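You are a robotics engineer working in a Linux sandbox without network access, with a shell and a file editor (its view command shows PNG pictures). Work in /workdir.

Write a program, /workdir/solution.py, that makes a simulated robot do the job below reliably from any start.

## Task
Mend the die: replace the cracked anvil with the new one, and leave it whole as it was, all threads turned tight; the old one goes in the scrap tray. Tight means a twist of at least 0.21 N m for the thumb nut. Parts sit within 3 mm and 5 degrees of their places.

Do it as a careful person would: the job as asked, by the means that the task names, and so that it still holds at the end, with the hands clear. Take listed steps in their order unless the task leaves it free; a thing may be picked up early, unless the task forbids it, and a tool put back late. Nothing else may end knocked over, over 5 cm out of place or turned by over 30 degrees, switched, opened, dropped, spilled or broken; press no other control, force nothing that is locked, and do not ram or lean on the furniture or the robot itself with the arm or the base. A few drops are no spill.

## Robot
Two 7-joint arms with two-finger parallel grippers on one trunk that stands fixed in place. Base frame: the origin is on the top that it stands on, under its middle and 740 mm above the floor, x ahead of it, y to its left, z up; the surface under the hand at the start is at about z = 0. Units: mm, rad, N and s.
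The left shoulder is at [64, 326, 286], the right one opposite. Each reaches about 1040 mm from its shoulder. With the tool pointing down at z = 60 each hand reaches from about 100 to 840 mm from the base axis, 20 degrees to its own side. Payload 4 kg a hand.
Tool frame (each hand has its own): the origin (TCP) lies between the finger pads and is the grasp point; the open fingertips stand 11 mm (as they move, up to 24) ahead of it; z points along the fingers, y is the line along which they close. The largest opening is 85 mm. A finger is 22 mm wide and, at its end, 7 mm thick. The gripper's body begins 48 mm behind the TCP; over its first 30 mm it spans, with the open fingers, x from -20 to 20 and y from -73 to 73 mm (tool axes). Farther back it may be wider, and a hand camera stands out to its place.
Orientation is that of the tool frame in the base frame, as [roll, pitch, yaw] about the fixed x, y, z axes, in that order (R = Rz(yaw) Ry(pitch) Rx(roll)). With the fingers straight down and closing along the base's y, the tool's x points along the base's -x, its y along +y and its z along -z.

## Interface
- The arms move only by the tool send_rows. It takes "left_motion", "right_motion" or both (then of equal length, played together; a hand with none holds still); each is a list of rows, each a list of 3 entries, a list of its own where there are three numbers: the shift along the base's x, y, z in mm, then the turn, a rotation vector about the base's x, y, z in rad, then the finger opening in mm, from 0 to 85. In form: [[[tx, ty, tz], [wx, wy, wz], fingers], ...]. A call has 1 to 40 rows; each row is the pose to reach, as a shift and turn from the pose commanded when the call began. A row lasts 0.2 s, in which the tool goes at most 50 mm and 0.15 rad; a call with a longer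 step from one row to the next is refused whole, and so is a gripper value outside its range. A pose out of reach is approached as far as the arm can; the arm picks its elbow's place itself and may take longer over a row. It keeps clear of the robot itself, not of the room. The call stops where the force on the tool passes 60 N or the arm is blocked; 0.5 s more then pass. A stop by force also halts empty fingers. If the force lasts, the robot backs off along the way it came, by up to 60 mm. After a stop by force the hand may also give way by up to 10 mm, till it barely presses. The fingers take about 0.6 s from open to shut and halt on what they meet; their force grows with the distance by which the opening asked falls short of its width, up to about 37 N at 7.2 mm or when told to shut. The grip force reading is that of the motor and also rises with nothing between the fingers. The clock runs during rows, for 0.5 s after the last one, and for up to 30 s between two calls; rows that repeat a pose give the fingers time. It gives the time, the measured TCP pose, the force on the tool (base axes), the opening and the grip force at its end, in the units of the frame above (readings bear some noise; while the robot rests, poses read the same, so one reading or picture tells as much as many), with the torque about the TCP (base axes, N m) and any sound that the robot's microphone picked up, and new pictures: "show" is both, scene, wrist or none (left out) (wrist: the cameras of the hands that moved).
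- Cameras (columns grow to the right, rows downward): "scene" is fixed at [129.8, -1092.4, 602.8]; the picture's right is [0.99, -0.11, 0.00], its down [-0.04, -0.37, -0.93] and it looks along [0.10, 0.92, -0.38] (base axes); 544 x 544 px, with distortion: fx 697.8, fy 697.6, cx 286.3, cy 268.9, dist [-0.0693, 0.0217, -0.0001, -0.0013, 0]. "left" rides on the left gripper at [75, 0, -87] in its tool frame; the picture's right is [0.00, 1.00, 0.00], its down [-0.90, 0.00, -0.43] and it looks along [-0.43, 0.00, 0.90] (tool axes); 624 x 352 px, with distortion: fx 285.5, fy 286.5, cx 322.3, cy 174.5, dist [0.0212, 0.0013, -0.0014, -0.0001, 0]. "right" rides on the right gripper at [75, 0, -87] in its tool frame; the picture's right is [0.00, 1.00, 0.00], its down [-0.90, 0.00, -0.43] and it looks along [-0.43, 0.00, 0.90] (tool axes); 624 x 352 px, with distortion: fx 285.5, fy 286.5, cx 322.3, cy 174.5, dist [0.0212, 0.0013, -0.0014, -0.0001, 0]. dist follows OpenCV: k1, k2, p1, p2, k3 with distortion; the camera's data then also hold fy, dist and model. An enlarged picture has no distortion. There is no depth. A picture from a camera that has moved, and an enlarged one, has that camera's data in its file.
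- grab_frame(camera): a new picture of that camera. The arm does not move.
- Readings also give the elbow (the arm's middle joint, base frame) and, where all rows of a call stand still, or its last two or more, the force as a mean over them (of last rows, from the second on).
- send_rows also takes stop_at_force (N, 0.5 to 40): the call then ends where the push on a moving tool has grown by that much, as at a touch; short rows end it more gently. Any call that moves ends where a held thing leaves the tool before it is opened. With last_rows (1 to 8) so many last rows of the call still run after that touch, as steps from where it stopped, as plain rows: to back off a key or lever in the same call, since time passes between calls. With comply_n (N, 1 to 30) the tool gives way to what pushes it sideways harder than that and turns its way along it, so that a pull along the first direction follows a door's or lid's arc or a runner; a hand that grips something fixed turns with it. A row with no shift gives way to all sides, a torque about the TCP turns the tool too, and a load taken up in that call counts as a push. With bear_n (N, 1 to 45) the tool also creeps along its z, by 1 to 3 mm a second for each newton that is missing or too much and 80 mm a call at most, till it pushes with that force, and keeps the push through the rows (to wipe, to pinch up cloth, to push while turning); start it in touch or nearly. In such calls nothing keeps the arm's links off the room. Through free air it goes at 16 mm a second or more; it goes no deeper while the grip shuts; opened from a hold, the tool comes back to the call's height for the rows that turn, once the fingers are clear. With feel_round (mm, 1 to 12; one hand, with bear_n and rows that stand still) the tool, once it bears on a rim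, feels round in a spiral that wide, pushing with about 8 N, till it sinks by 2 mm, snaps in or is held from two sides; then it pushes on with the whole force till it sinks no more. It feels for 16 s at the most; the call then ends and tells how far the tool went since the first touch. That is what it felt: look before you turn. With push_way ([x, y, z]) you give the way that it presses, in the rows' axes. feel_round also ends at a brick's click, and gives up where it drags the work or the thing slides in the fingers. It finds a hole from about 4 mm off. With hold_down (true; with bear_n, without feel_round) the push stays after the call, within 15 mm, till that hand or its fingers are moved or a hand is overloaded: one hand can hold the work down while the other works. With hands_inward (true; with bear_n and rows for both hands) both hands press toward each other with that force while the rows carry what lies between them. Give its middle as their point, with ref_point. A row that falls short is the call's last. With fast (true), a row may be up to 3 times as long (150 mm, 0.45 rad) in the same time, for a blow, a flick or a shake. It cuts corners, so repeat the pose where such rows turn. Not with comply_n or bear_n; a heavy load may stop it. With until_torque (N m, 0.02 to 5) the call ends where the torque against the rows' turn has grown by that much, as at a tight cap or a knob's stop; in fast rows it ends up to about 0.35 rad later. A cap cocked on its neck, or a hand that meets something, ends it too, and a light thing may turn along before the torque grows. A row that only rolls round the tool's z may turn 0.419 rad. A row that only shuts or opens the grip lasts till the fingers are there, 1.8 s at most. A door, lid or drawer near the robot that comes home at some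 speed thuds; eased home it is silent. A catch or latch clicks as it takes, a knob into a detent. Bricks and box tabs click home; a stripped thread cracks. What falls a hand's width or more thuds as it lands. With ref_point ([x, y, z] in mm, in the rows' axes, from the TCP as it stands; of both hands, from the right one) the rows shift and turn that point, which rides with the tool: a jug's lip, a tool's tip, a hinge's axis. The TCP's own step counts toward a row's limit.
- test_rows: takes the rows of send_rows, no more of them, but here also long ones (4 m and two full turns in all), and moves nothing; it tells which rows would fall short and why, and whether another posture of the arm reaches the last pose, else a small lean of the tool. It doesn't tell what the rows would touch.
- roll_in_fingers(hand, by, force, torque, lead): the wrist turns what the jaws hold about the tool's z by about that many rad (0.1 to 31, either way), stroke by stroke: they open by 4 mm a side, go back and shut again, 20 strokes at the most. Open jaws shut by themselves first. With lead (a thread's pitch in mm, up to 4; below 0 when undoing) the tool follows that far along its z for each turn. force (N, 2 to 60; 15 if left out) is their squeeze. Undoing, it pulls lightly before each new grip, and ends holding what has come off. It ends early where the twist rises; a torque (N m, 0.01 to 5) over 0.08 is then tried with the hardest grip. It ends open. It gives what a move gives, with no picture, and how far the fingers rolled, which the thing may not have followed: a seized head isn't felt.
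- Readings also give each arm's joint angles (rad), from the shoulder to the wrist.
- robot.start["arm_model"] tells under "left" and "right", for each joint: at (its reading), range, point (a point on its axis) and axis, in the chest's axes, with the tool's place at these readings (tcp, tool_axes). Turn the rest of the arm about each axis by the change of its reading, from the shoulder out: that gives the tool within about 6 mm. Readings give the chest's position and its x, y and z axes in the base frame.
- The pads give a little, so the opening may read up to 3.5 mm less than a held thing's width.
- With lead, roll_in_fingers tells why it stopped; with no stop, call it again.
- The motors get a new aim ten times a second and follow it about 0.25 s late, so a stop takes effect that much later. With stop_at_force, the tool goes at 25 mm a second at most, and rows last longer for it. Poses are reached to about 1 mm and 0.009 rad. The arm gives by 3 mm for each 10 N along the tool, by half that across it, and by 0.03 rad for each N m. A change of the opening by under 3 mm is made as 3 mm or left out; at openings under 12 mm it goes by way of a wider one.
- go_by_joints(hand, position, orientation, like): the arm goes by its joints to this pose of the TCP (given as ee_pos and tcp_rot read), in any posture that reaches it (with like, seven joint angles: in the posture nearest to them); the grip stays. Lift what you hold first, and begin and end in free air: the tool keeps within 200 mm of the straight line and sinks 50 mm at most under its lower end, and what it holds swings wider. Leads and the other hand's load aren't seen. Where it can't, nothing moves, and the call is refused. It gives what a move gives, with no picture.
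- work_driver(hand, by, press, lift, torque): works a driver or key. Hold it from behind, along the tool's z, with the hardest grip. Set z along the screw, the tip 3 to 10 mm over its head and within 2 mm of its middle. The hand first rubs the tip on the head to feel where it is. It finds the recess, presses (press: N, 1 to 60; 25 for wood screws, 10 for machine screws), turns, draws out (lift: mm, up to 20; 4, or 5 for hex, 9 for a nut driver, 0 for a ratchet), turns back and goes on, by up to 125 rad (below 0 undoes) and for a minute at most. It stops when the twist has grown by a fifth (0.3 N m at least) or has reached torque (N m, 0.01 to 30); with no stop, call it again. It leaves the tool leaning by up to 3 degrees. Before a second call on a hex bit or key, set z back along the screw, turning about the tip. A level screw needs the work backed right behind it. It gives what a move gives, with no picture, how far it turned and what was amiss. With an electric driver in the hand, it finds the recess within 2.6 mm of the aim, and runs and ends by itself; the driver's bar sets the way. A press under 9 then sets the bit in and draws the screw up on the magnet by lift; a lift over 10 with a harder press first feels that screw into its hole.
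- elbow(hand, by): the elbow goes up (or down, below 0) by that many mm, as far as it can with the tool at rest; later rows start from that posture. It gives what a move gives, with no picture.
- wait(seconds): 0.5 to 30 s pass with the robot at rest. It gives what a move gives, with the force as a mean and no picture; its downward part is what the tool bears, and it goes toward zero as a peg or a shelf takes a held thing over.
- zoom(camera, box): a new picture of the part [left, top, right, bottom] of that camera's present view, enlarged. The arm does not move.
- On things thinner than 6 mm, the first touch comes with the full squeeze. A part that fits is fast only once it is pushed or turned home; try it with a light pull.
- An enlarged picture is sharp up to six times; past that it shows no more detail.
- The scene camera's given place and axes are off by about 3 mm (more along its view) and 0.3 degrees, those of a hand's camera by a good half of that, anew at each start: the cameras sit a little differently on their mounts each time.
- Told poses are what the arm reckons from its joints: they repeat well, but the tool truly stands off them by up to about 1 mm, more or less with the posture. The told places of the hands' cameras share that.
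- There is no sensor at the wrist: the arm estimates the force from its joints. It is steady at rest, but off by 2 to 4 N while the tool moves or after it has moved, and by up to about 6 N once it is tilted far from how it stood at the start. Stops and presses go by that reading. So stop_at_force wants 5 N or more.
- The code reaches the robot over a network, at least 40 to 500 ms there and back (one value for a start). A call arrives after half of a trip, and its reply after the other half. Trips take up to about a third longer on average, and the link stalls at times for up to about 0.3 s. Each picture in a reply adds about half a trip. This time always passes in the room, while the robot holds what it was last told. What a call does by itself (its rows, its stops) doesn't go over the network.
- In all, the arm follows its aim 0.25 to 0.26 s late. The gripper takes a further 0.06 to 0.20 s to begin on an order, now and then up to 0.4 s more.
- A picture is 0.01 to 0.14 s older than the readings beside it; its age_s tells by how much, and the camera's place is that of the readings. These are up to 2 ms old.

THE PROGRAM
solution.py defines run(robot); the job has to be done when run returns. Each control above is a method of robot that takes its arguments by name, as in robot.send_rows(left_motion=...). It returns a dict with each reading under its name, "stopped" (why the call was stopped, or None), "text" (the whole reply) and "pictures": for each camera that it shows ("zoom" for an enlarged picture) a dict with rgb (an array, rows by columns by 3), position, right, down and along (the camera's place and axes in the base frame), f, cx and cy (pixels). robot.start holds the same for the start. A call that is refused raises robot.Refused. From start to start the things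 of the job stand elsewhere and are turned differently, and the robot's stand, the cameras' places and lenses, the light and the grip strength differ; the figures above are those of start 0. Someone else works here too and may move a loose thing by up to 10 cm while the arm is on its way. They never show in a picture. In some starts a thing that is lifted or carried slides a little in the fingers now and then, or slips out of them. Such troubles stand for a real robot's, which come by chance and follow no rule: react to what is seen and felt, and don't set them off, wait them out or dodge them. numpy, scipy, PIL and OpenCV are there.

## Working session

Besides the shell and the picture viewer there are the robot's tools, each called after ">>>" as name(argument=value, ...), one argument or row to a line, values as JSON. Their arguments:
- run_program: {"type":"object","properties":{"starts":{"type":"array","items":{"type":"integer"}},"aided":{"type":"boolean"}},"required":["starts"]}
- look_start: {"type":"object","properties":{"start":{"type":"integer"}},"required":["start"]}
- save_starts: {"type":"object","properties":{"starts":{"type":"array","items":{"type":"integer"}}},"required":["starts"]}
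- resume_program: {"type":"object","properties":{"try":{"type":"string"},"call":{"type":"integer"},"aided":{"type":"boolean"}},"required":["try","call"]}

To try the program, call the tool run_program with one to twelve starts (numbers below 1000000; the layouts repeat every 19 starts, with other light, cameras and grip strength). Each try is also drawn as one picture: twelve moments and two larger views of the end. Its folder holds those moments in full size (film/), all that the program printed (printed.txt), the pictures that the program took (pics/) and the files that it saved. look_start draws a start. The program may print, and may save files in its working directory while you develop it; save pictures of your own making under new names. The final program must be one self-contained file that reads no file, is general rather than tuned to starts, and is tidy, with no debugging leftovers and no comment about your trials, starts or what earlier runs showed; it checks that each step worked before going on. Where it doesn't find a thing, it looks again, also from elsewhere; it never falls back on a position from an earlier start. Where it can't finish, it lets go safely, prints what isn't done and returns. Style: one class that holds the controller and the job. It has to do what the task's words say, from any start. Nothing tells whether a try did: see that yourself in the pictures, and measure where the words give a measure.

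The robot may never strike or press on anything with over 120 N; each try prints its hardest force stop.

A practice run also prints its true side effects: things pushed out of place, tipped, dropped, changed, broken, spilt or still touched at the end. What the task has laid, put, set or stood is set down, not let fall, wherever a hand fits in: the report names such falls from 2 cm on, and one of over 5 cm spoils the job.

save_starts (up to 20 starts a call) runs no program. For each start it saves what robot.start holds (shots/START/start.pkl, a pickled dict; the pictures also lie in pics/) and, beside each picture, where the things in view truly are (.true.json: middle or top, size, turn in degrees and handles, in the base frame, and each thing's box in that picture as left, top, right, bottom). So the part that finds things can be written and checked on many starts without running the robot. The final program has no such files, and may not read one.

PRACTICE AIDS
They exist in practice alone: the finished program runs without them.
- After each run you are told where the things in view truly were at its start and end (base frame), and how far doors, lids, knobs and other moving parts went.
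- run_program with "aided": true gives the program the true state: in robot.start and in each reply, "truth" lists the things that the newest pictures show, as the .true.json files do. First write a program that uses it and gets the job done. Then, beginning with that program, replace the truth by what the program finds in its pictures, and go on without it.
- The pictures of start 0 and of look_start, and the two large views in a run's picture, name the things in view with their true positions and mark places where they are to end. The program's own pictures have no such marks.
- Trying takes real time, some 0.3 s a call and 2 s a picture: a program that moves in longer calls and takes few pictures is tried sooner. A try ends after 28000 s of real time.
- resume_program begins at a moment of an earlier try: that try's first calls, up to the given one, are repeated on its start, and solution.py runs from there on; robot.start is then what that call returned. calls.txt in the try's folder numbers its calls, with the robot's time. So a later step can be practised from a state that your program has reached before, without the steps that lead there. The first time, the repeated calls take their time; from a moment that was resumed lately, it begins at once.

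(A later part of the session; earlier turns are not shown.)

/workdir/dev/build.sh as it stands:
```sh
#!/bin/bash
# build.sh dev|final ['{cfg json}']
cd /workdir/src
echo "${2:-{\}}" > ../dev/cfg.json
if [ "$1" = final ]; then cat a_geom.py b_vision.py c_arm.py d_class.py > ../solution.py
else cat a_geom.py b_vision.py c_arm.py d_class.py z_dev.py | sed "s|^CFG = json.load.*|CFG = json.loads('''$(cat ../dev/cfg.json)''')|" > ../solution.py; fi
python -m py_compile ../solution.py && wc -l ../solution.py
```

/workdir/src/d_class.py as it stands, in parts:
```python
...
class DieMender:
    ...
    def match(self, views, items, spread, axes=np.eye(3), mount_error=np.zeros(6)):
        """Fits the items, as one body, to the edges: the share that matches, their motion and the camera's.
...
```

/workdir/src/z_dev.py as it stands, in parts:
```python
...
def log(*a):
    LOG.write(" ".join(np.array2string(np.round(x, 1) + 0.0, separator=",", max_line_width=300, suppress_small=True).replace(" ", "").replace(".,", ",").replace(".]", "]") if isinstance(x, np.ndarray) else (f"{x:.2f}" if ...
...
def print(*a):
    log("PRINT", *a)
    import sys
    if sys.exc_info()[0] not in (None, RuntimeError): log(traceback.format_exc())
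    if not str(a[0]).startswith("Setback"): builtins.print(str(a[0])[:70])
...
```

>>> run_program(
  starts=[135,131,139,140,141,142,143,144,145,146,147,148],
  aided=true,
)

```text
start 135: the program ran to its end; ended at 1044 s after 504 calls; force stops 0; side effects: none; picture: runs/035_start135/film.png
truly, at the start (base frame, mm): die shoe middle [282.0, -17.0, 50.0], turned -128.0 degrees; anvil middle [294.0, -207.0, 14.0], turned 60.0 degrees; stripper plate middle [282.0, -17.0, 37.0], turned -128.0 degrees; die spring middle [320.0, 32.0, 56.0], turned -128.0 degrees; die spring middle [243.0, -65.0, 56.0], turned -128.0 degrees; punch plate middle [282.0, -17.0, 71.0], turned -128.0 degrees; thumb nut middle [320.0, 32.0, 94.0], turned -128.0 degrees; thumb nut middle [243.0, -65.0, 94.0], turned -128.0 degrees; cracked anvil middle [282.0, -17.0, 29.0], turned -128.0 degrees; die leaflet middle [572.0, -82.0, 133.0], turned -79.0 degrees; card block middle [370.0, 350.0, 7.0], turned -178.0 degrees
truly, at the end (base frame, mm): die shoe middle [282.0, -17.0, 50.0], turned -128.0 degrees; anvil middle [282.0, -17.0, 30.0], turned 52.0 degrees; stripper plate middle [282.0, -17.0, 37.0], turned -128.0 degrees; die spring middle [319.0, 32.0, 56.0], turned 164.0 degrees; die spring middle [243.0, -66.0, 56.0], turned -129.0 degrees; punch plate middle [282.0, -17.0, 71.0], turned -128.0 degrees; thumb nut middle [320.0, 32.0, 94.0], turned -39.0 degrees; thumb nut middle [243.0, -66.0, 94.0], turned 108.0 degrees; cracked anvil middle [43.0, -149.0, 18.0], turned -90.0 degrees; scrap tray inside top [43.0, -147.0, 4.0], turned 45.0 degrees
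The die is mended.

start 131: the program ran to its end; ended at 1238 s after 586 calls; force stops 0; side effects: none; picture: runs/035_start131/film.png
truly, at the start (base frame, mm): die shoe middle [632.0, 7.0, 50.0], turned 24.0 degrees; anvil middle [712.0, -248.0, 14.0], turned 135.0 degrees; stripper plate middle [632.0, 7.0, 37.0], turned 24.0 degrees; die spring middle [575.0, -18.0, 56.0], turned 24.0 degrees; die spring middle [689.0, 32.0, 56.0], turned 24.0 degrees; punch plate middle [632.0, 7.0, 71.0], turned 24.0 degrees; thumb nut middle [575.0, -18.0, 94.0], turned 24.0 degrees; thumb nut middle [689.0, 32.0, 94.0], turned 24.0 degrees; cracked anvil middle [632.0, 7.0, 29.0], turned 24.0 degrees; scrap tray inside top [856.0, -133.0, 4.0], turned -118.0 degrees; stripper rest middle [430.0, -105.0, 6.0], turned 0.0 degrees; die leaflet middle [704.0, 251.0, 133.0], turned 3.0 degrees; card block middle [250.0, 70.0, 7.0], turned -88.0 degrees
truly, at the end (base frame, mm): die shoe middle [632.0, 7.0, 50.0], turned 24.0 degrees; anvil middle [632.0, 7.0, 29.0], turned -156.0 degrees; stripper plate middle [632.0, 8.0, 37.0], turned 24.0 degrees; die spring middle [575.0, -18.0, 56.0], turned 2.0 degrees; die spring middle [688.0, 33.0, 56.0], turned 25.0 degrees; punch plate middle [632.0, 7.0, 71.0], turned 24.0 degrees; thumb nut middle [575.0, -18.0, 94.0], turned -122.0 degrees; thumb nut middle [689.0, 32.0, 94.0], turned 56.0 degrees; cracked anvil middle [862.0, -136.0, 18.0], turned -28.0 degrees; scrap tray inside top [856.0, -133.0, 4.0], turned -118.0 degrees
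The die is mended.

start 139: the program ran to its end; ended at 1170 s after 590 calls; force stops 0; side effects: none; picture: runs/035_start139/film.png
truly, at the start (base frame, mm): die shoe middle [583.0, 89.0, 50.0], turned 139.0 degrees; anvil middle [439.0, -56.0, 14.0], turned 63.0 degrees; stripper plate middle [583.0, 89.0, 37.0], turned 139.0 degrees; die spring middle [630.0, 48.0, 56.0], turned 139.0 degrees; die spring middle [537.0, 129.0, 56.0], turned 139.0 degrees; punch plate middle [583.0, 89.0, 71.0], turned 139.0 degrees; thumb nut middle [630.0, 48.0, 94.0], turned 139.0 degrees; thumb nut middle [537.0, 129.0, 94.0], turned 139.0 degrees; cracked anvil middle [583.0, 89.0, 29.0], turned 139.0 degrees; scrap tray inside top [263.0, 153.0, 4.0], turned -148.0 degrees; die leaflet middle [550.0, -286.0, 133.0], turned -169.0 degrees; scrap tray middle [263.0, 153.0, 14.0], turned -148.0 degrees
truly, at the end (base frame, mm): die shoe middle [584.0, 89.0, 50.0], turned 139.0 degrees; anvil middle [584.0, 89.0, 30.0], turned 139.0 degrees; stripper plate middle [584.0, 89.0, 37.0], turned 139.0 degrees; die spring middle [631.0, 48.0, 56.0], turned 114.0 degrees; die spring middle [537.0, 130.0, 56.0], turned 157.0 degrees; punch plate middle [584.0, 89.0, 71.0], turned 139.0 degrees; thumb nut middle [630.0, 48.0, 94.0], turned 71.0 degrees; thumb nut middle [537.0, 129.0, 94.0], turned -97.0 degrees; cracked anvil middle [264.0, 153.0, 18.0], turned 145.0 degrees; scrap tray inside top [263.0, 153.0, 4.0], turned -148.0 degrees
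The die is mended.

start 140: the program ran to its end; ended at 1019 s after 520 calls; force stops 0; side effects: none; picture: runs/035_start140/film.png
truly, at the start (base frame, mm): die shoe middle [475.0, -58.0, 50.0], turned 87.0 degrees; anvil middle [449.0, 92.0, 14.0], turned 178.0 degrees; stripper plate middle [475.0, -58.0, 37.0], turned 87.0 degrees; die spring middle [471.0, -119.0, 56.0], turned 87.0 degrees; die spring middle [478.0, 4.0, 56.0], turned 87.0 degrees; punch plate middle [475.0, -58.0, 71.0], turned 87.0 degrees; thumb nut middle [471.0, -119.0, 94.0], turned 87.0 degrees; thumb nut middle [478.0, 4.0, 94.0], turned 87.0 degrees; cracked anvil middle [475.0, -58.0, 29.0], turned 87.0 degrees; scrap tray inside top [556.0, 335.0, 4.0], turned 80.0 degrees; stripper rest middle [505.0, -220.0, 6.0], turned 90.0 degrees; die leaflet middle [234.0, 40.0, 133.0], turned 80.0 degrees; scrap tray middle [556.0, 335.0, 14.0], turned 80.0 degrees
truly, at the end (base frame, mm): die shoe middle [475.0, -57.0, 50.0], turned 87.0 degrees; anvil middle [475.0, -58.0, 30.0], turned 86.0 degrees; stripper plate middle [475.0, -57.0, 37.0], turned 86.0 degrees; die spring middle [471.0, -119.0, 56.0], turned 109.0 degrees; die spring middle [479.0, 5.0, 56.0], turned 66.0 degrees; punch plate middle [474.0, -57.0, 71.0], turned 87.0 degrees; thumb nut middle [471.0, -119.0, 94.0], turned -25.0 degrees; thumb nut middle [478.0, 5.0, 94.0], turned 134.0 degrees; cracked anvil middle [557.0, 335.0, 18.0], turned 170.0 degrees; scrap tray inside top [556.0, 335.0, 4.0], turned 80.0 degrees
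The die is mended.

start 141: the program ran to its end; ended at 1082 s after 549 calls; force stops 0; side effects: none; picture: runs/035_start141/film.png
truly, at the start (base frame, mm): die shoe middle [601.0, 117.0, 50.0], turned 101.0 degrees; anvil middle [401.0, -83.0, 14.0], turned -114.0 degrees; stripper plate middle [601.0, 117.0, 37.0], turned 101.0 degrees; die spring middle [614.0, 56.0, 56.0], turned 101.0 degrees; die spring middle [589.0, 177.0, 56.0], turned 101.0 degrees; punch plate middle [601.0, 117.0, 71.0], turned 101.0 degrees; thumb nut middle [614.0, 56.0, 94.0], turned 101.0 degrees; thumb nut middle [589.0, 177.0, 94.0], turned 101.0 degrees; cracked anvil middle [601.0, 117.0, 29.0], turned 101.0 degrees; scrap tray inside top [439.0, 166.0, 4.0], turned -27.0 degrees; die leaflet middle [190.0, 51.0, 133.0], turned 97.0 degrees; stripper rest middle [505.0, -220.0, 6.0], turned 90.0 degrees; scrap tray middle [439.0, 166.0, 14.0], turned -27.0 degrees
truly, at the end (base frame, mm): die shoe middle [601.0, 116.0, 50.0], turned 101.0 degrees; anvil middle [602.0, 116.0, 30.0], turned -79.0 degrees; stripper plate middle [602.0, 116.0, 37.0], turned 101.0 degrees; die spring middle [614.0, 55.0, 56.0], turned 121.0 degrees; die spring middle [589.0, 178.0, 56.0], turned 122.0 degrees; punch plate middle [602.0, 116.0, 71.0], turned 101.0 degrees; thumb nut middle [614.0, 55.0, 94.0], turned 64.0 degrees; thumb nut middle [589.0, 177.0, 94.0], turned -37.0 degrees; cracked anvil middle [440.0, 166.0, 18.0], turned 153.0 degrees; scrap tray inside top [439.0, 166.0, 4.0], turned -27.0 degrees
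The die is mended.

start 142: the program ran to its end; ended at 941 s after 501 calls; force stops 0; side effects: none; picture: runs/035_start142/film.png
truly, at the start (base frame, mm): die shoe middle [311.0, 91.0, 50.0], turned -69.0 degrees; anvil middle [162.0, -1.0, 14.0], turned -56.0 degrees; stripper plate middle [311.0, 91.0, 37.0], turned -69.0 degrees; die spring middle [288.0, 149.0, 56.0], turned -69.0 degrees; die spring middle [333.0, 33.0, 56.0], turned -69.0 degrees; punch plate middle [311.0, 91.0, 71.0], turned -69.0 degrees; thumb nut middle [288.0, 149.0, 94.0], turned -69.0 degrees; thumb nut middle [333.0, 33.0, 94.0], turned -69.0 degrees; cracked anvil middle [311.0, 91.0, 29.0], turned -69.0 degrees; scrap tray inside top [235.0, -175.0, 4.0], turned 41.0 degrees; die leaflet middle [581.0, 42.0, 133.0], turned -108.0 degrees; scrap tray middle [235.0, -175.0, 14.0], turned 41.0 degrees; stripper rest middle [195.0, 270.0, 6.0], turned -90.0 degrees; card block middle [370.0, 450.0, 7.0], turned -178.0 degrees
truly, at the end (base frame, mm): die shoe middle [311.0, 91.0, 50.0], turned -69.0 degrees; anvil middle [311.0, 91.0, 29.0], turned -69.0 degrees; stripper plate middle [311.0, 91.0, 37.0], turned -69.0 degrees; die spring middle [288.0, 150.0, 56.0], turned -63.0 degrees; die spring middle [333.0, 34.0, 56.0], turned -68.0 degrees; punch plate middle [312.0, 91.0, 71.0], turned -69.0 degrees; thumb nut middle [289.0, 149.0, 94.0], turned 92.0 degrees; thumb nut middle [333.0, 33.0, 94.0], turned 6.0 degrees; cracked anvil middle [237.0, -172.0, 18.0], turned -138.0 degrees; scrap tray inside top [235.0, -175.0, 4.0], turned 41.0 degrees; card block middle [370.0, 450.0, 7.0], turned -178.0 degrees; alcohol dispenser middle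 [530.0, 670.0, 46.0], turned 176.0 degrees
The die is mended.

start 143: the program ran to its end; ended at 988 s after 524 calls; force stops 0; side effects: none; picture: runs/035_start143/film.png
truly, at the start (base frame, mm): die shoe middle [228.0, 95.0, 50.0], turned -81.0 degrees; anvil middle [91.0, 11.0, 14.0], turned 18.0 degrees; stripper plate middle [228.0, 95.0, 37.0], turned -81.0 degrees; die spring middle [218.0, 156.0, 56.0], turned -81.0 degrees; die spring middle [238.0, 34.0, 56.0], turned -81.0 degrees; punch plate middle [228.0, 95.0, 71.0], turned -81.0 degrees; thumb nut middle [218.0, 156.0, 94.0], turned -81.0 degrees; thumb nut middle [238.0, 34.0, 94.0], turned -81.0 degrees; cracked anvil middle [228.0, 95.0, 29.0], turned -81.0 degrees; scrap tray inside top [106.0, -159.0, 4.0], turned 67.0 degrees; die leaflet middle [499.0, 122.0, 133.0], turned -99.0 degrees; card block middle [320.0, 500.0, 7.0], turned -178.0 degrees; stripper rest middle [145.0, 320.0, 6.0], turned -90.0 degrees
truly, at the end (base frame, mm): die shoe middle [228.0, 95.0, 50.0], turned -81.0 degrees; anvil middle [228.0, 95.0, 29.0], turned -81.0 degrees; stripper plate middle [228.0, 95.0, 37.0], turned -81.0 degrees; die spring middle [218.0, 157.0, 56.0], turned -77.0 degrees; die spring middle [238.0, 35.0, 56.0], turned -55.0 degrees; punch plate middle [228.0, 95.0, 71.0], turned -80.0 degrees; thumb nut middle [218.0, 156.0, 94.0], turned 122.0 degrees; thumb nut middle [238.0, 34.0, 94.0], turned -5.0 degrees; cracked anvil middle [107.0, -153.0, 18.0], turned -113.0 degrees; scrap tray inside top [106.0, -159.0, 4.0], turned 67.0 degrees; card block middle [320.0, 500.0, 7.0], turned -178.0 degrees
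The die is mended.

start 144: the program ran to its end; ended at 1173 s after 504 calls; force stops 0; side effects: none; picture: runs/035_start144/film.png
truly, at the start (base frame, mm): die shoe middle [510.0, 95.0, 50.0], turned -101.0 degrees; anvil middle [392.0, 80.0, 14.0], turned -43.0 degrees; stripper plate middle [510.0, 95.0, 37.0], turned -101.0 degrees; die spring middle [521.0, 156.0, 56.0], turned -101.0 degrees; die spring middle [498.0, 34.0, 56.0], turned -101.0 degrees; punch plate middle [510.0, 95.0, 71.0], turned -101.0 degrees; thumb nut middle [521.0, 156.0, 94.0], turned -101.0 degrees; thumb nut middle [498.0, 34.0, 94.0], turned -101.0 degrees; cracked anvil middle [510.0, 95.0, 29.0], turned -101.0 degrees; scrap tray inside top [179.0, 121.0, 4.0], turned 140.0 degrees; die leaflet middle [570.0, -222.0, 133.0], turned -170.0 degrees; scrap tray middle [179.0, 121.0, 14.0], turned 140.0 degrees; stripper rest middle [670.0, 105.0, 6.0], turned -180.0 degrees
truly, at the end (base frame, mm): die shoe middle [510.0, 95.0, 50.0], turned -101.0 degrees; anvil middle [510.0, 94.0, 30.0], turned -101.0 degrees; stripper plate middle [510.0, 95.0, 37.0], turned -100.0 degrees; die spring middle [522.0, 155.0, 56.0], turned -79.0 degrees; die spring middle [498.0, 33.0, 56.0], turned -103.0 degrees; punch plate middle [510.0, 95.0, 71.0], turned -101.0 degrees; thumb nut middle [521.0, 156.0, 94.0], turned -29.0 degrees; thumb nut middle [498.0, 34.0, 94.0], turned 128.0 degrees; cracked anvil middle [181.0, 118.0, 18.0], turned -62.0 degrees; scrap tray inside top [179.0, 121.0, 4.0], turned 140.0 degrees
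The die is mended.

start 145: the program ran to its end; ended at 1089 s after 501 calls; force stops 0; side effects: none; picture: runs/035_start145/film.png
truly, at the start (base frame, mm): die shoe middle [418.0, -200.0, 50.0], turned 49.0 degrees; anvil middle [650.0, -34.0, 14.0], turned 15.0 degrees; stripper plate middle [418.0, -200.0, 37.0], turned 49.0 degrees; die spring middle [377.0, -247.0, 56.0], turned 49.0 degrees; die spring middle [459.0, -154.0, 56.0], turned 49.0 degrees; punch plate middle [418.0, -200.0, 71.0], turned 49.0 degrees; thumb nut middle [377.0, -247.0, 94.0], turned 49.0 degrees; thumb nut middle [459.0, -154.0, 94.0], turned 49.0 degrees; cracked anvil middle [418.0, -200.0, 29.0], turned 49.0 degrees; scrap tray inside top [385.0, 28.0, 4.0], turned 57.0 degrees; scrap tray middle [385.0, 28.0, 14.0], turned 57.0 degrees; stripper rest middle [455.0, -370.0, 6.0], turned 90.0 degrees; card block middle [280.0, -550.0, 7.0], turned 2.0 degrees; die leaflet middle [177.0, -52.0, 133.0], turned 86.0 degrees
truly, at the end (base frame, mm): die shoe middle [418.0, -200.0, 50.0], turned 49.0 degrees; anvil middle [418.0, -200.0, 29.0], turned 49.0 degrees; stripper plate middle [418.0, -200.0, 37.0], turned 49.0 degrees; die spring middle [377.0, -248.0, 56.0], turned 75.0 degrees; die spring middle [460.0, -154.0, 56.0], turned 27.0 degrees; punch plate middle [418.0, -200.0, 71.0], turned 49.0 degrees; thumb nut middle [377.0, -247.0, 94.0], turned -111.0 degrees; thumb nut middle [459.0, -154.0, 94.0], turned 103.0 degrees; cracked anvil middle [385.0, 29.0, 18.0], turned 57.0 degrees; scrap tray inside top [385.0, 28.0, 4.0], turned 57.0 degrees
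The die is mended.

start 146: the program ran to its end; ended at 1115 s after 521 calls; force stops 0; side effects: none; picture: runs/035_start146/film.png
truly, at the start (base frame, mm): die shoe middle [608.0, -235.0, 50.0], turned 76.0 degrees; anvil middle [789.0, -113.0, 14.0], turned 178.0 degrees; stripper plate middle [608.0, -235.0, 37.0], turned 76.0 degrees; die spring middle [593.0, -295.0, 56.0], turned 76.0 degrees; die spring middle [623.0, -174.0, 56.0], turned 76.0 degrees; punch plate middle [608.0, -235.0, 71.0], turned 76.0 degrees; thumb nut middle [593.0, -295.0, 94.0], turned 76.0 degrees; thumb nut middle [623.0, -174.0, 94.0], turned 76.0 degrees; cracked anvil middle [608.0, -235.0, 29.0], turned 76.0 degrees; scrap tray inside top [946.0, -59.0, 4.0], turned 34.0 degrees; die leaflet middle [650.0, 235.0, 133.0], turned -11.0 degrees; stripper rest middle [430.0, -105.0, 6.0], turned 0.0 degrees; card block middle [250.0, 70.0, 7.0], turned -88.0 degrees
truly, at the end (base frame, mm): die shoe middle [608.0, -235.0, 50.0], turned 76.0 degrees; anvil middle [608.0, -234.0, 29.0], turned -104.0 degrees; stripper plate middle [607.0, -234.0, 37.0], turned 76.0 degrees; die spring middle [592.0, -295.0, 56.0], turned 79.0 degrees; die spring middle [622.0, -174.0, 56.0], turned 52.0 degrees; punch plate middle [607.0, -235.0, 71.0], turned 76.0 degrees; thumb nut middle [593.0, -295.0, 94.0], turned -92.0 degrees; thumb nut middle [623.0, -174.0, 94.0], turned 136.0 degrees; cracked anvil middle [955.0, -55.0, 18.0], turned 13.0 degrees; scrap tray inside top [946.0, -59.0, 4.0], turned 34.0 degrees
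The die is mended.

start 147: the program ran to its end; ended at 1072 s after 510 calls; force stops 0; side effects: none; picture: runs/035_start147/film.png
truly, at the start (base frame, mm): die shoe middle [295.0, -59.0, 50.0], turned 93.0 degrees; anvil middle [463.0, -196.0, 14.0], turned 131.0 degrees; stripper plate middle [295.0, -59.0, 37.0], turned 93.0 degrees; die spring middle [298.0, -121.0, 56.0], turned 93.0 degrees; die spring middle [292.0, 3.0, 56.0], turned 93.0 degrees; punch plate middle [295.0, -59.0, 71.0], turned 93.0 degrees; thumb nut middle [298.0, -121.0, 94.0], turned 93.0 degrees; thumb nut middle [292.0, 3.0, 94.0], turned 93.0 degrees; cracked anvil middle [295.0, -59.0, 29.0], turned 93.0 degrees; scrap tray inside top [538.0, 31.0, 4.0], turned 29.0 degrees; die leaflet middle [223.0, 182.0, 133.0], turned 46.0 degrees; scrap tray middle [538.0, 31.0, 14.0], turned 29.0 degrees; stripper rest middle [166.0, -265.0, 6.0], turned 45.0 degrees
truly, at the end (base frame, mm): die shoe middle [295.0, -59.0, 50.0], turned 93.0 degrees; anvil middle [295.0, -59.0, 30.0], turned 93.0 degrees; stripper plate middle [295.0, -59.0, 37.0], turned 93.0 degrees; die spring middle [298.0, -122.0, 56.0], turned 72.0 degrees; die spring middle [292.0, 4.0, 56.0], turned 66.0 degrees; punch plate middle [296.0, -59.0, 71.0], turned 92.0 degrees; thumb nut middle [298.0, -121.0, 94.0], turned 174.0 degrees; thumb nut middle [292.0, 3.0, 94.0], turned -69.0 degrees; cracked anvil middle [539.0, 31.0, 18.0], turned 141.0 degrees; scrap tray inside top [538.0, 31.0, 4.0], turned 29.0 degrees
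The die is mended.

start 148: the program ran to its end; ended at 1097 s after 536 calls; force stops 0; side effects: none; picture: runs/035_start148/film.png
truly, at the start (base frame, mm): die shoe middle [558.0, -17.0, 50.0], turned 107.0 degrees; anvil middle [422.0, 169.0, 14.0], turned -119.0 degrees; stripper plate middle [558.0, -17.0, 37.0], turned 107.0 degrees; die spring middle [577.0, -76.0, 56.0], turned 107.0 degrees; die spring middle [540.0, 42.0, 56.0], turned 107.0 degrees; punch plate middle [558.0, -17.0, 71.0], turned 107.0 degrees; thumb nut middle [577.0, -76.0, 94.0], turned 107.0 degrees; thumb nut middle [540.0, 42.0, 94.0], turned 107.0 degrees; cracked anvil middle [558.0, -17.0, 29.0], turned 107.0 degrees; scrap tray inside top [560.0, 286.0, 4.0], turned 98.0 degrees; die leaflet middle [292.0, -96.0, 133.0], turned 89.0 degrees; scrap tray middle [560.0, 286.0, 14.0], turned 98.0 degrees; stripper rest middle [505.0, -220.0, 6.0], turned 90.0 degrees
truly, at the end (base frame, mm): die shoe middle [559.0, -17.0, 50.0], turned 107.0 degrees; anvil middle [559.0, -16.0, 30.0], turned -73.0 degrees; stripper plate middle [559.0, -16.0, 37.0], turned 107.0 degrees; die spring middle [578.0, -75.0, 56.0], turned 111.0 degrees; die spring middle [540.0, 43.0, 56.0], turned 109.0 degrees; punch plate middle [559.0, -17.0, 71.0], turned 107.0 degrees; thumb nut middle [577.0, -76.0, 94.0], turned -171.0 degrees; thumb nut middle [540.0, 43.0, 94.0], turned -38.0 degrees; cracked anvil middle [558.0, 284.0, 18.0], turned -127.0 degrees; scrap tray inside top [560.0, 286.0, 4.0], turned 98.0 degrees
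The die is mended.
```

```bash
cd /workdir; rm -rf dev/src_035; cp -r src dev/src_035; W=400 dev/sm.sh 035; python dev/health.py 035 | cut -c1-300; echo; sed -n '/^STEP 18/,/^STEP 20/p' runs/035_start135/log.txt | cut -c1-170 | head -24
```

```text
== start131 END 1238.30 586 cpu 49 |7: slip (0@37)|21: The die is mended.
== start135 END 1044.10 504 cpu 41 |21: The die is mended.
== start139 END 1170.00 590 cpu 40 |11: <is not where it was> (0@16)|21: The die is mended.
== start140 END 1019.40 520 cpu 35 |21: The die is mended.
== start141 END 1082.10 549 cpu 39 |10: <is not where it was> (0@3)|21: The die is mended.
== start142 END 941.20 501 cpu 40 |21: The die is mended.
== start143 END 987.80 524 cpu 38 |21: The die is mended.
== start144 END 1172.80 504 cpu 37 |21: The die is mended.
== start145 END 1088.80 501 cpu 45 |21: The die is mended.
== start146 END 1114.40 521 cpu 34 |21: The die is mended.
== start147 END 1072.30 510 cpu 47 |21: The die is mended.
== start148 END 1097.20 536 cpu 38 |12: <is not where it was> (0@16)|21: The die is mended.
131 9:#294 feel
135 
139 11:v48 spring 1 0.09 e66.4
140 
141 10:v43 stripper  0.22 e74.7
142 
143 14:#377 feel
144 8:v35 cracked a 0.52 e0.9
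145 8:v35 cracked a 0.49 e1.1
146 
147 9:#245 feel|14:#359 feel
148 12:v53 spring 2 0.0 e71.7

STEP 18 tighten thumb nut 2 # 453 t895
# 454 t898 l elbo 0  [320.6,32.2,143.3,169.2,0.1] F [-0.4,-0.5,-0.7] g 38.90 sag6 q [-0.4,0.2,0.8,2.2] T -0.08
# 456 t905 l  28  [324.3,29,182.3,-31.6,0.2] F [-1.3,-1.1,-1] g 85.30 sag1 q [0.3,-0.1,0.9,-0.2] T 0.04
MEAS [74] die 0.82 [282.6,-16.7,50.6,52.1,0] true[282,-17,50,-128,0]
# 459 t908 l  4  [320.9,32.3,143,-31.7,0.2] F [0.2,-0.6,0.2] g 40.00 sag2 q [0.3,-0.1,0.8,-0.2] T 0.07
# 460 t910 l  6 10 [320.8,32.5,112.9,-31.6,0.3] F [-1.7,-0.3,1.8] g 39.70 sag1 q [0.3,-0.2,0.7,-0.1] T 0.21
# 461 t939 l roll 0  [320.2,31.8,112.8,-110.2,0.4] F [-1.5,-0.6,0.9] g 44.70 sag6 q [-0.4,0.3,0.7,0.8] T 0.18 fingers rolled: 4.398 strokes: 4 stopped: the twist at the w
# 462 t940 l  1  [320.2,31.8,112.8,-110.2,0.3] F [-1.2,-0.7,1] g 28.40 sag6 q [-0.4,0.3,0.7,0.8] T 0.16
# 463 t942 l  20  [320.2,31.8,112.8,-111.3,0.4] F [-0.4,-0.6,0.5] g 28.40 sag6 q [-0.4,0.3,0.7,0.8] T 0.07 stopped in row 3 (left hand): the torque grew by the amount ask
# 464 t943 l  1  [320.2,31.8,112.8,-111.2,0.3] F [-1,-0.6,-0.1] g 38.90 sag7 q [-0.4,0.3,0.7,0.8] T 0.17
# 465 t945 l  6 20 [320.5,32.1,142.7,-111.2,0.3] F [-0.3,-1.4,-1.4] g 38.90 sag7 q [-0.4,0.3,0.8,0.8] T -0.09
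STEP 19 tighten thumb nut 1 # 465 t945
# 467 t949 l  13  [247.6,-69.6,182.7,-47.7,0.1] F [-0.9,0.1,0.2] g 84.70 sag2 q [-0.2,0.1,1,-0.4] T -0.12
MEAS [75] die 0.88 [282.1,-16.3,50.4,52.1,0] true[282,-17,50,-128,0]
# 470 t952 l  4  [243.7,-64.9,143,-47.7,0.1] F [-1.1,-0.6,1.2] g 39.70 sag2 q [-0.2,0.1,0.9,-0.4] T -0.03
# 471 t954 l  6 10 [244,-64.8,113,-47.7,0.1] F [-2.1,-0.2,2.1] g 39.70 sag1 q [-0.2,0.1,0.8,-0.4] T 0.01
# 472 t973 l roll 0  [243.8,-65.7,112.5,-117.1,0.1] F [-1.7,-0.2,-1.5] g 44.70 sag12 q [-0.5,0.4,0.8,0.6] T 0.08 fingers rolled: 2.234 strokes: 3 stopped: the twist at th
# 473 t974 l  1  [243.8,-65.7,112.5,-117.1,0.1] F [-1.7,-0.1,-1] g 29.90 sag12 q [-0.5,0.4,0.8,0.6] T 0.07
# 474 t980 l  20  [243.9,-65.6,112.6,-139.4,0.1] F [-1.7,-1.1,1] g 28.70 sag18 q [-0.6,0.5,0.8,0.9] T 0.25
# 475 t992 l roll 0  [243.8,-65.7,112.5,-143.5,0.1] F [-1.3,0,-1.3] g 44.10 sag20 q [-0.6,0.5,0.8,0.9] T -0.10 fingers rolled: 0.017 strokes: 2 stopped: the twist at the 
# 476 t994 l  1  [243.8,-65.7,112.5,-143.6,0.1] F [-1,-0.9,-1.3] g 28.40 sag20 q [-0.6,0.5,0.8,0.9] T 0.11
# 477 t995 l  20  [243.9,-65.6,112.5,-144.6,0.1] F [-0.7,-0.1,0.9] g 28.40 sag20 q [-0.6,0.5,0.8,0.9] T -0.15 stopped in row 3 (left hand): the torque grew by the amount 
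# 478 t996 l  1  [244,-65.6,112.5,-144.5,0.1] F [-1.3,-0.6,0.6] g 38.90 sag20 q [-0.6,0.5,0.9,0.9] T -0.09
# 479 t998 l  6 20 [243.8,-65.5,143.1,-144.5,0.1] F [-0.8,-0.2,-1.6] g 38.90 sag20 q [-0.7,0.4,0.9,1] T -0.11
```

```bash
cd /workdir && dev/build.sh dev '{"resume":["034_start135",19]}' && cat > dev/margins.py <<'E'
# lowest edge shares per kind of measurement
import sys,glob,re,collections,numpy as np
D=collections.defaultdict(list)
for d in sorted(glob.glob('/workdir/runs/'+sys.argv[1])):
    L=[l for l in open(d+'/log.txt') if l.startswith(('MEAS','GRIP','STEP'))]
    for k,l in enumerate(L):
        if l.startswith('STEP'): step=int(l.split()[1])
        m=re.match(r'MEAS \[([\d, ]+)\] (.*?)( \d)? (\d\.\d\d) \[([^]]*)\](?: true\[([^]]*)\])?',l)
        if not m: continue
        sh=float(m[4]); a=np.array(eval('['+m[5]+']'))
        if m[6] and np.linalg.norm(a[:2]-np.array(eval('['+m[6]+']'))[:2])>20: continue
        if k+2<len(L) and L[k+2].startswith('GRIP') and L[k+1].startswith('MEAS ['+m[1]+']'): first=sh; continue
        if k+1<len(L) and L[k+1].startswith('GRIP'): kind='grip'; sh=max(sh,first)
        else: kind='die' if m[2]=='die' else 'bench' if a[2]<17 else 'seat'
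        D[m[2],kind].append((sh,d.split('/')[-1][4:].replace('start','')+':v'+m[1]))
for k,v in sorted(D.items()):
    v.sort(); print(k,len(v),'median',v[len(v)//2][0],'lowest',*[f'{s}@{w}' for s,w in v[:4]])
E
python dev/margins.py '03[2-5]_*'
```

```text
1989 ../solution.py
('cracked anvil', 'grip') 41 median 0.77 lowest 0.59@110:v35 0.65@122:v35 0.7@114:v35 0.7@135:v44
('die', 'die') 1213 median 0.92 lowest 0.53@121:v5, 6, 7, 8 0.71@121:v79 0.73@138:v96 0.74@145:v81
('new anvil', 'bench') 112 median 0.8 lowest 0.66@145:v38 0.67@123:v38 0.69@145:v37 0.71@127:v43
('new anvil', 'grip') 53 median 0.75 lowest 0.64@133:v54 0.65@116:v39 0.65@130:v39 0.65@145:v39
('new anvil', 'seat') 41 median 0.83 lowest 0.75@113:v41 0.77@118:v41 0.78@114:v46 0.79@135:v41
('punch plate', 'bench') 132 median 1.0 lowest 0.89@131:v169 0.89@131:v77 0.93@131:v164 0.98@133:v72
('punch plate', 'grip') 87 median 1.0 lowest 0.78@137:v59 0.79@146:v64 0.88@135:v19 0.89@100:v59
('punch plate', 'seat') 83 median 0.99 lowest 0.84@121:v86 0.86@128:v94 0.87@114:v83 0.91@113:v61
('spring', 'bench') 260 median 0.92 lowest 0.72@131:v142 0.75@123:v47 0.76@131:v46 0.76@133:v24
('spring', 'grip') 170 median 0.97 lowest 0.87@135:v54 0.88@115:v60 0.88@131:v141 0.88@148:v49
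('spring', 'seat') 84 median 0.78 lowest 0.62@131:v66 0.66@135:v56 0.67@116:v62 0.67@122:v56
('stripper plate', 'bench') 126 median 1.0 lowest 1.0@100:v32 1.0@100:v42 1.0@100:v43 1.0@110:v32
('stripper plate', 'grip') 82 median 0.99 lowest 0.86@131:v62 0.9@137:v44 0.91@100:v31 0.92@127:v49
('stripper plate', 'seat') 42 median 0.96 lowest 0.9@139:v46 0.91@121:v50 0.92@120:v46 0.93@122:v46
('thumb nut', 'bench') 251 median 0.89 lowest 0.75@123:v63 0.75@135:v69 0.77@116:v80 0.77@123:v69
('thumb nut', 'grip') 172 median 0.96 lowest 0.31@121:v11 0.85@114:v15 0.87@122:v64 0.88@110:v64
('thumb nut', 'seat') 166 median 0.83 lowest 0.66@138:v85 0.7@100:v66 0.73@124:v77 0.73@125:v77
```

>>> resume_program(
  try="034_start135",
  call=502,
  aided=true,
)

```text
start 135: the program ran to its end; ended at 1199 s after 40 calls; force stops 0; side effects: none; picture: runs/036_start135/film.png
truly, at the start (base frame, mm): die shoe middle [282.0, -17.0, 50.0], turned -128.0 degrees; anvil middle [294.0, -207.0, 14.0], turned 60.0 degrees; stripper plate middle [282.0, -17.0, 37.0], turned -128.0 degrees; die spring middle [320.0, 32.0, 56.0], turned -128.0 degrees; die spring middle [243.0, -65.0, 56.0], turned -128.0 degrees; punch plate middle [282.0, -17.0, 71.0], turned -128.0 degrees; thumb nut middle [320.0, 32.0, 94.0], turned -128.0 degrees; thumb nut middle [243.0, -65.0, 94.0], turned -128.0 degrees; cracked anvil middle [282.0, -17.0, 29.0], turned -128.0 degrees; die leaflet middle [572.0, -82.0, 133.0], turned -79.0 degrees; card block middle [370.0, 350.0, 7.0], turned -178.0 degrees
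truly, at the end (base frame, mm): die shoe middle [282.0, -17.0, 50.0], turned -128.0 degrees; anvil middle [281.0, -17.0, 30.0], turned 52.0 degrees; stripper plate middle [282.0, -17.0, 37.0], turned -128.0 degrees; die spring middle [320.0, 31.0, 56.0], turned 163.0 degrees; die spring middle [243.0, -65.0, 56.0], turned -129.0 degrees; punch plate middle [282.0, -16.0, 71.0], turned -129.0 degrees; thumb nut middle [320.0, 32.0, 94.0], turned -30.0 degrees; thumb nut middle [243.0, -65.0, 94.0], turned 88.0 degrees; cracked anvil middle [43.0, -149.0, 18.0], turned -89.0 degrees; scrap tray inside top [43.0, -147.0, 4.0], turned 45.0 degrees
The die is mended.
```

```bash
cd /workdir && cut -c1-210 runs/036_start135/log.txt | head -36; grep -h "roll 0\|^# .* 20  \[" runs/03[2-6]_*/log.txt | grep " T " | awk '/roll 0/{a++; if(/torque asked/)b++; else if(/too hard/)c++; else d++; next} {e++; if(/torque grew/)f++} END{print "rolls",a,"asked",b,"hard",c,"other",d,"resists",e,"grew",f}'; grep -h "roll 0" runs/03[2-6]_*/log.txt | grep -v "torque asked" | sed 's/.*fingers rolled/rolled/' | cut -c1-150 | sort | uniq -c | sort -rn | head
```

```text
STEP 19 tighten thumb nut 1 # 502 t1012
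# 503 t1014 l  2  [319.7,31.6,142.8,153.6,0.4] F [-1.1,-1.4,-0.9] g 39.10 sag14 q [-0.6,0.4,0.8,2.4] T 0.08
# 505 t1021 l  28  [247.7,-68.8,183.2,-47.7,0.2] F [-0.8,0.4,-0.4] g 85.30 sag-0 q [0,0,1,-0.3] T -0.24
MEAS [1] die 0.88 [282.2,-16.5,50.3,52.1,0] true[282,-17,50,-128,0]
# 508 t1024 l  4  [244.1,-65.8,142.8,-47.7,0.2] F [-0.6,-0.8,1.4] g 40.00 sag0 q [0,0,0.9,-0.3] T 0.13
# 509 t1026 l  6 10 [244.1,-65.5,112.3,-47.7,0.3] F [-1.7,-0.5,0.3] g 40.00 sag0 q [0,0,0.8,-0.3] T 0.00
# 510 t1053 l roll 0  [244.6,-66.1,113.2,148.9,0.2] F [-1.1,-0.6,0.2] g 44.70 sag44 q [-0.9,0.7,0.9,1.9] T 0.01 fingers rolled: 6.004 strokes: 3
# 511 t1055 l  1  [244.6,-66.1,113.2,149,0.2] F [-1.3,-0.1,1.5] g 29.90 sag44 q [-0.9,0.7,0.9,1.9] T 0.16
# 512 t1060 l  20  [244.1,-66.2,113.2,126.9,0.2] F [-2.6,-1.2,0.4] g 28.40 sag56 q [-1,0.8,1,2.2] T 0.36
# 513 t1108 l roll 0  [243.8,-66.6,113.5,-93.5,0.1] F [-1.7,-1.2,-0.6] g 44.10 sag6 q [-0.4,0.3,0.8,0.2] T -0.13 fingers rolled: 3.857 strokes: 5 stopped: the twist at the wrist rose to the torque asked for
# 514 t1109 l  1  [243.8,-66.6,113.5,-93.5,0.1] F [-2,-1.1,-0.3] g 28.70 sag6 q [-0.4,0.3,0.8,0.2] T -0.32
# 515 t1110 l  20  [243.8,-66.6,113.5,-94.3,0.1] F [-1.6,-1,0.1] g 28.70 sag7 q [-0.4,0.3,0.8,0.3] T -0.31 stopped in row 3 (left hand): the torque grew by the amount asked; the commanded pose is now the measur
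# 516 t1112 l  1  [243.8,-66.6,113.4,-94.3,0.1] F [-1.6,-1.1,-0.3] g 38.90 sag7 q [-0.4,0.3,0.8,0.3] T -0.18
# 517 t1114 l  6 20 [243.8,-66.1,143.9,-94.3,0.2] F [-1.7,-1.1,-1.8] g 38.90 sag7 q [-0.4,0.2,0.9,0.3] T -0.19
STEP 20 tighten thumb nut 2 # 517 t1114
# 519 t1118 l  12  [324.5,30.1,182,-31.7,0.2] F [-2.4,-2,-1.1] g 85.30 sag1 q [-0.1,0,0.9,-0.3] T -0.16
MEAS [2] die 0.83 [282.2,-17,50.5,52,0] true[282,-17,50,-128,0]
# 522 t1121 l  4  [320,32.6,142.3,-31.7,0.2] F [-1.4,-1.2,-0.1] g 39.70 sag1 q [-0.1,0.1,0.8,-0.4] T 0.14
# 523 t1123 l  6 10 [320.4,32.2,112.4,-31.7,0.2] F [-1.3,-1.3,0.6] g 39.70 sag1 q [-0.1,0.1,0.7,-0.4] T 0.11
# 524 t1172 l roll 0  [320.5,32.2,110.9,-123.7,0.1] F [-2.8,-0.2,0] g 43.50 sag13 q [-0.6,0.4,0.8,0.9] T 0.02 fingers rolled: 4.52 strokes: 6 stopped: the twist at the wrist rose to the torque asked for
# 525 t1173 l  1  [320.5,32.2,110.9,-123.7,0.1] F [-2.9,-0.3,0.4] g 29.60 sag13 q [-0.6,0.4,0.8,0.9] T 0.02
# 526 t1178 l  20  [320.6,32.2,110.9,-136.6,0.1] F [-1.2,-1.1,0.1] g 28.40 sag17 q [-0.6,0.5,0.8,1.1] T 0.23 stopped in row 13 (left hand): the torque grew by the amount asked; the commanded pose is now the mea
# 527 t1179 l  1  [320.6,32.2,110.8,-136.6,0.1] F [-1.7,-0.5,0] g 38.30 sag17 q [-0.6,0.5,0.8,1.1] T 0.15
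# 528 t1182 l  7 20 [320.9,32.2,140.7,-136.5,0.1] F [-1.7,-1.1,-1.9] g 38.30 sag17 q [-0.7,0.4,0.9,1.1] T -0.07
STEP 21 check_die # 528 t1182
# 530 t1184 l  6  [278.1,-19.7,165.9,-145,0.1] F [-0.4,1.2,-0.8] g 85.30 sag18 q [-0.7,0.4,1,1.1] T 0.10
MEAS [3] die 0.90 [282.3,-16.8,50.5,52,0] true[282,-17,50,-128,0]
MEAS [4] punch plate 1.00 [282.2,-16.6,70.7,51.7,0] true[282,-16,71,-129,0]
# 534 t1187 l  5  [239.8,-67.9,181.5,-152,0.1] F [-0.4,1,-0.9] g 85.30 sag21 q [-0.8,0.4,1,1.1] T 0.04
MEAS [5] die 0.86 [282,-16.6,50.5,52,0] true[282,-17,50,-128,0]
MEAS [6] thumb nut 1 0.86 [244,-65.3,93.9,52,0] true[243,-65,94,88,0]
# 538 t1191 l  8  [316.8,29.5,181.5,-135.4,0.1] F [-1.4,-2,-0.1] g 85.30 sag14 q [-0.7,0.3,1,1.2] T -0.02
MEAS [7] die 0.88 [282.3,-16.9,50.4,52,0] true[282,-17,50,-128,0]
MEAS [8] thumb nut 2 0.89 [320.5,32.2,94.1,52,0] true[320,32,94,-30,0]
# 542 t1199 l  29  [402.3,517.1,439.8,28.9,0.1] F [-1,-1.3,-1.1] g 85.30 sag-0 q [0.1,0,1.7,0] T -0.03
PRINT The die is mended.
rolls 135 asked 127 hard 6 other 2 resists 147 grew 127
      1 rolled: 6.004 strokes: 6
      1 rolled: 6.004 strokes: 3
      1 rolled: 4.416 strokes: 4 stopped: it turns too hard, or the strokes slip, at about 0.43 N m
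      1 rolled: 4.381 strokes: 4 stopped: it turns too hard, or the strokes slip, at about 0.37 N m
      1 rolled: 4.049 strokes: 4 stopped: it turns too hard, or the strokes slip, at about 0.43 N m
      1 rolled: 4.049 strokes: 4 stopped: it turns too hard, or the strokes slip, at about 0.41 N m
      1 rolled: 4.049 strokes: 4 stopped: it turns too hard, or the strokes slip, at about 0.37 N m
      1 rolled: 3.665 strokes: 4 stopped: it turns too hard, or the strokes slip, at about 0.34 N m
```

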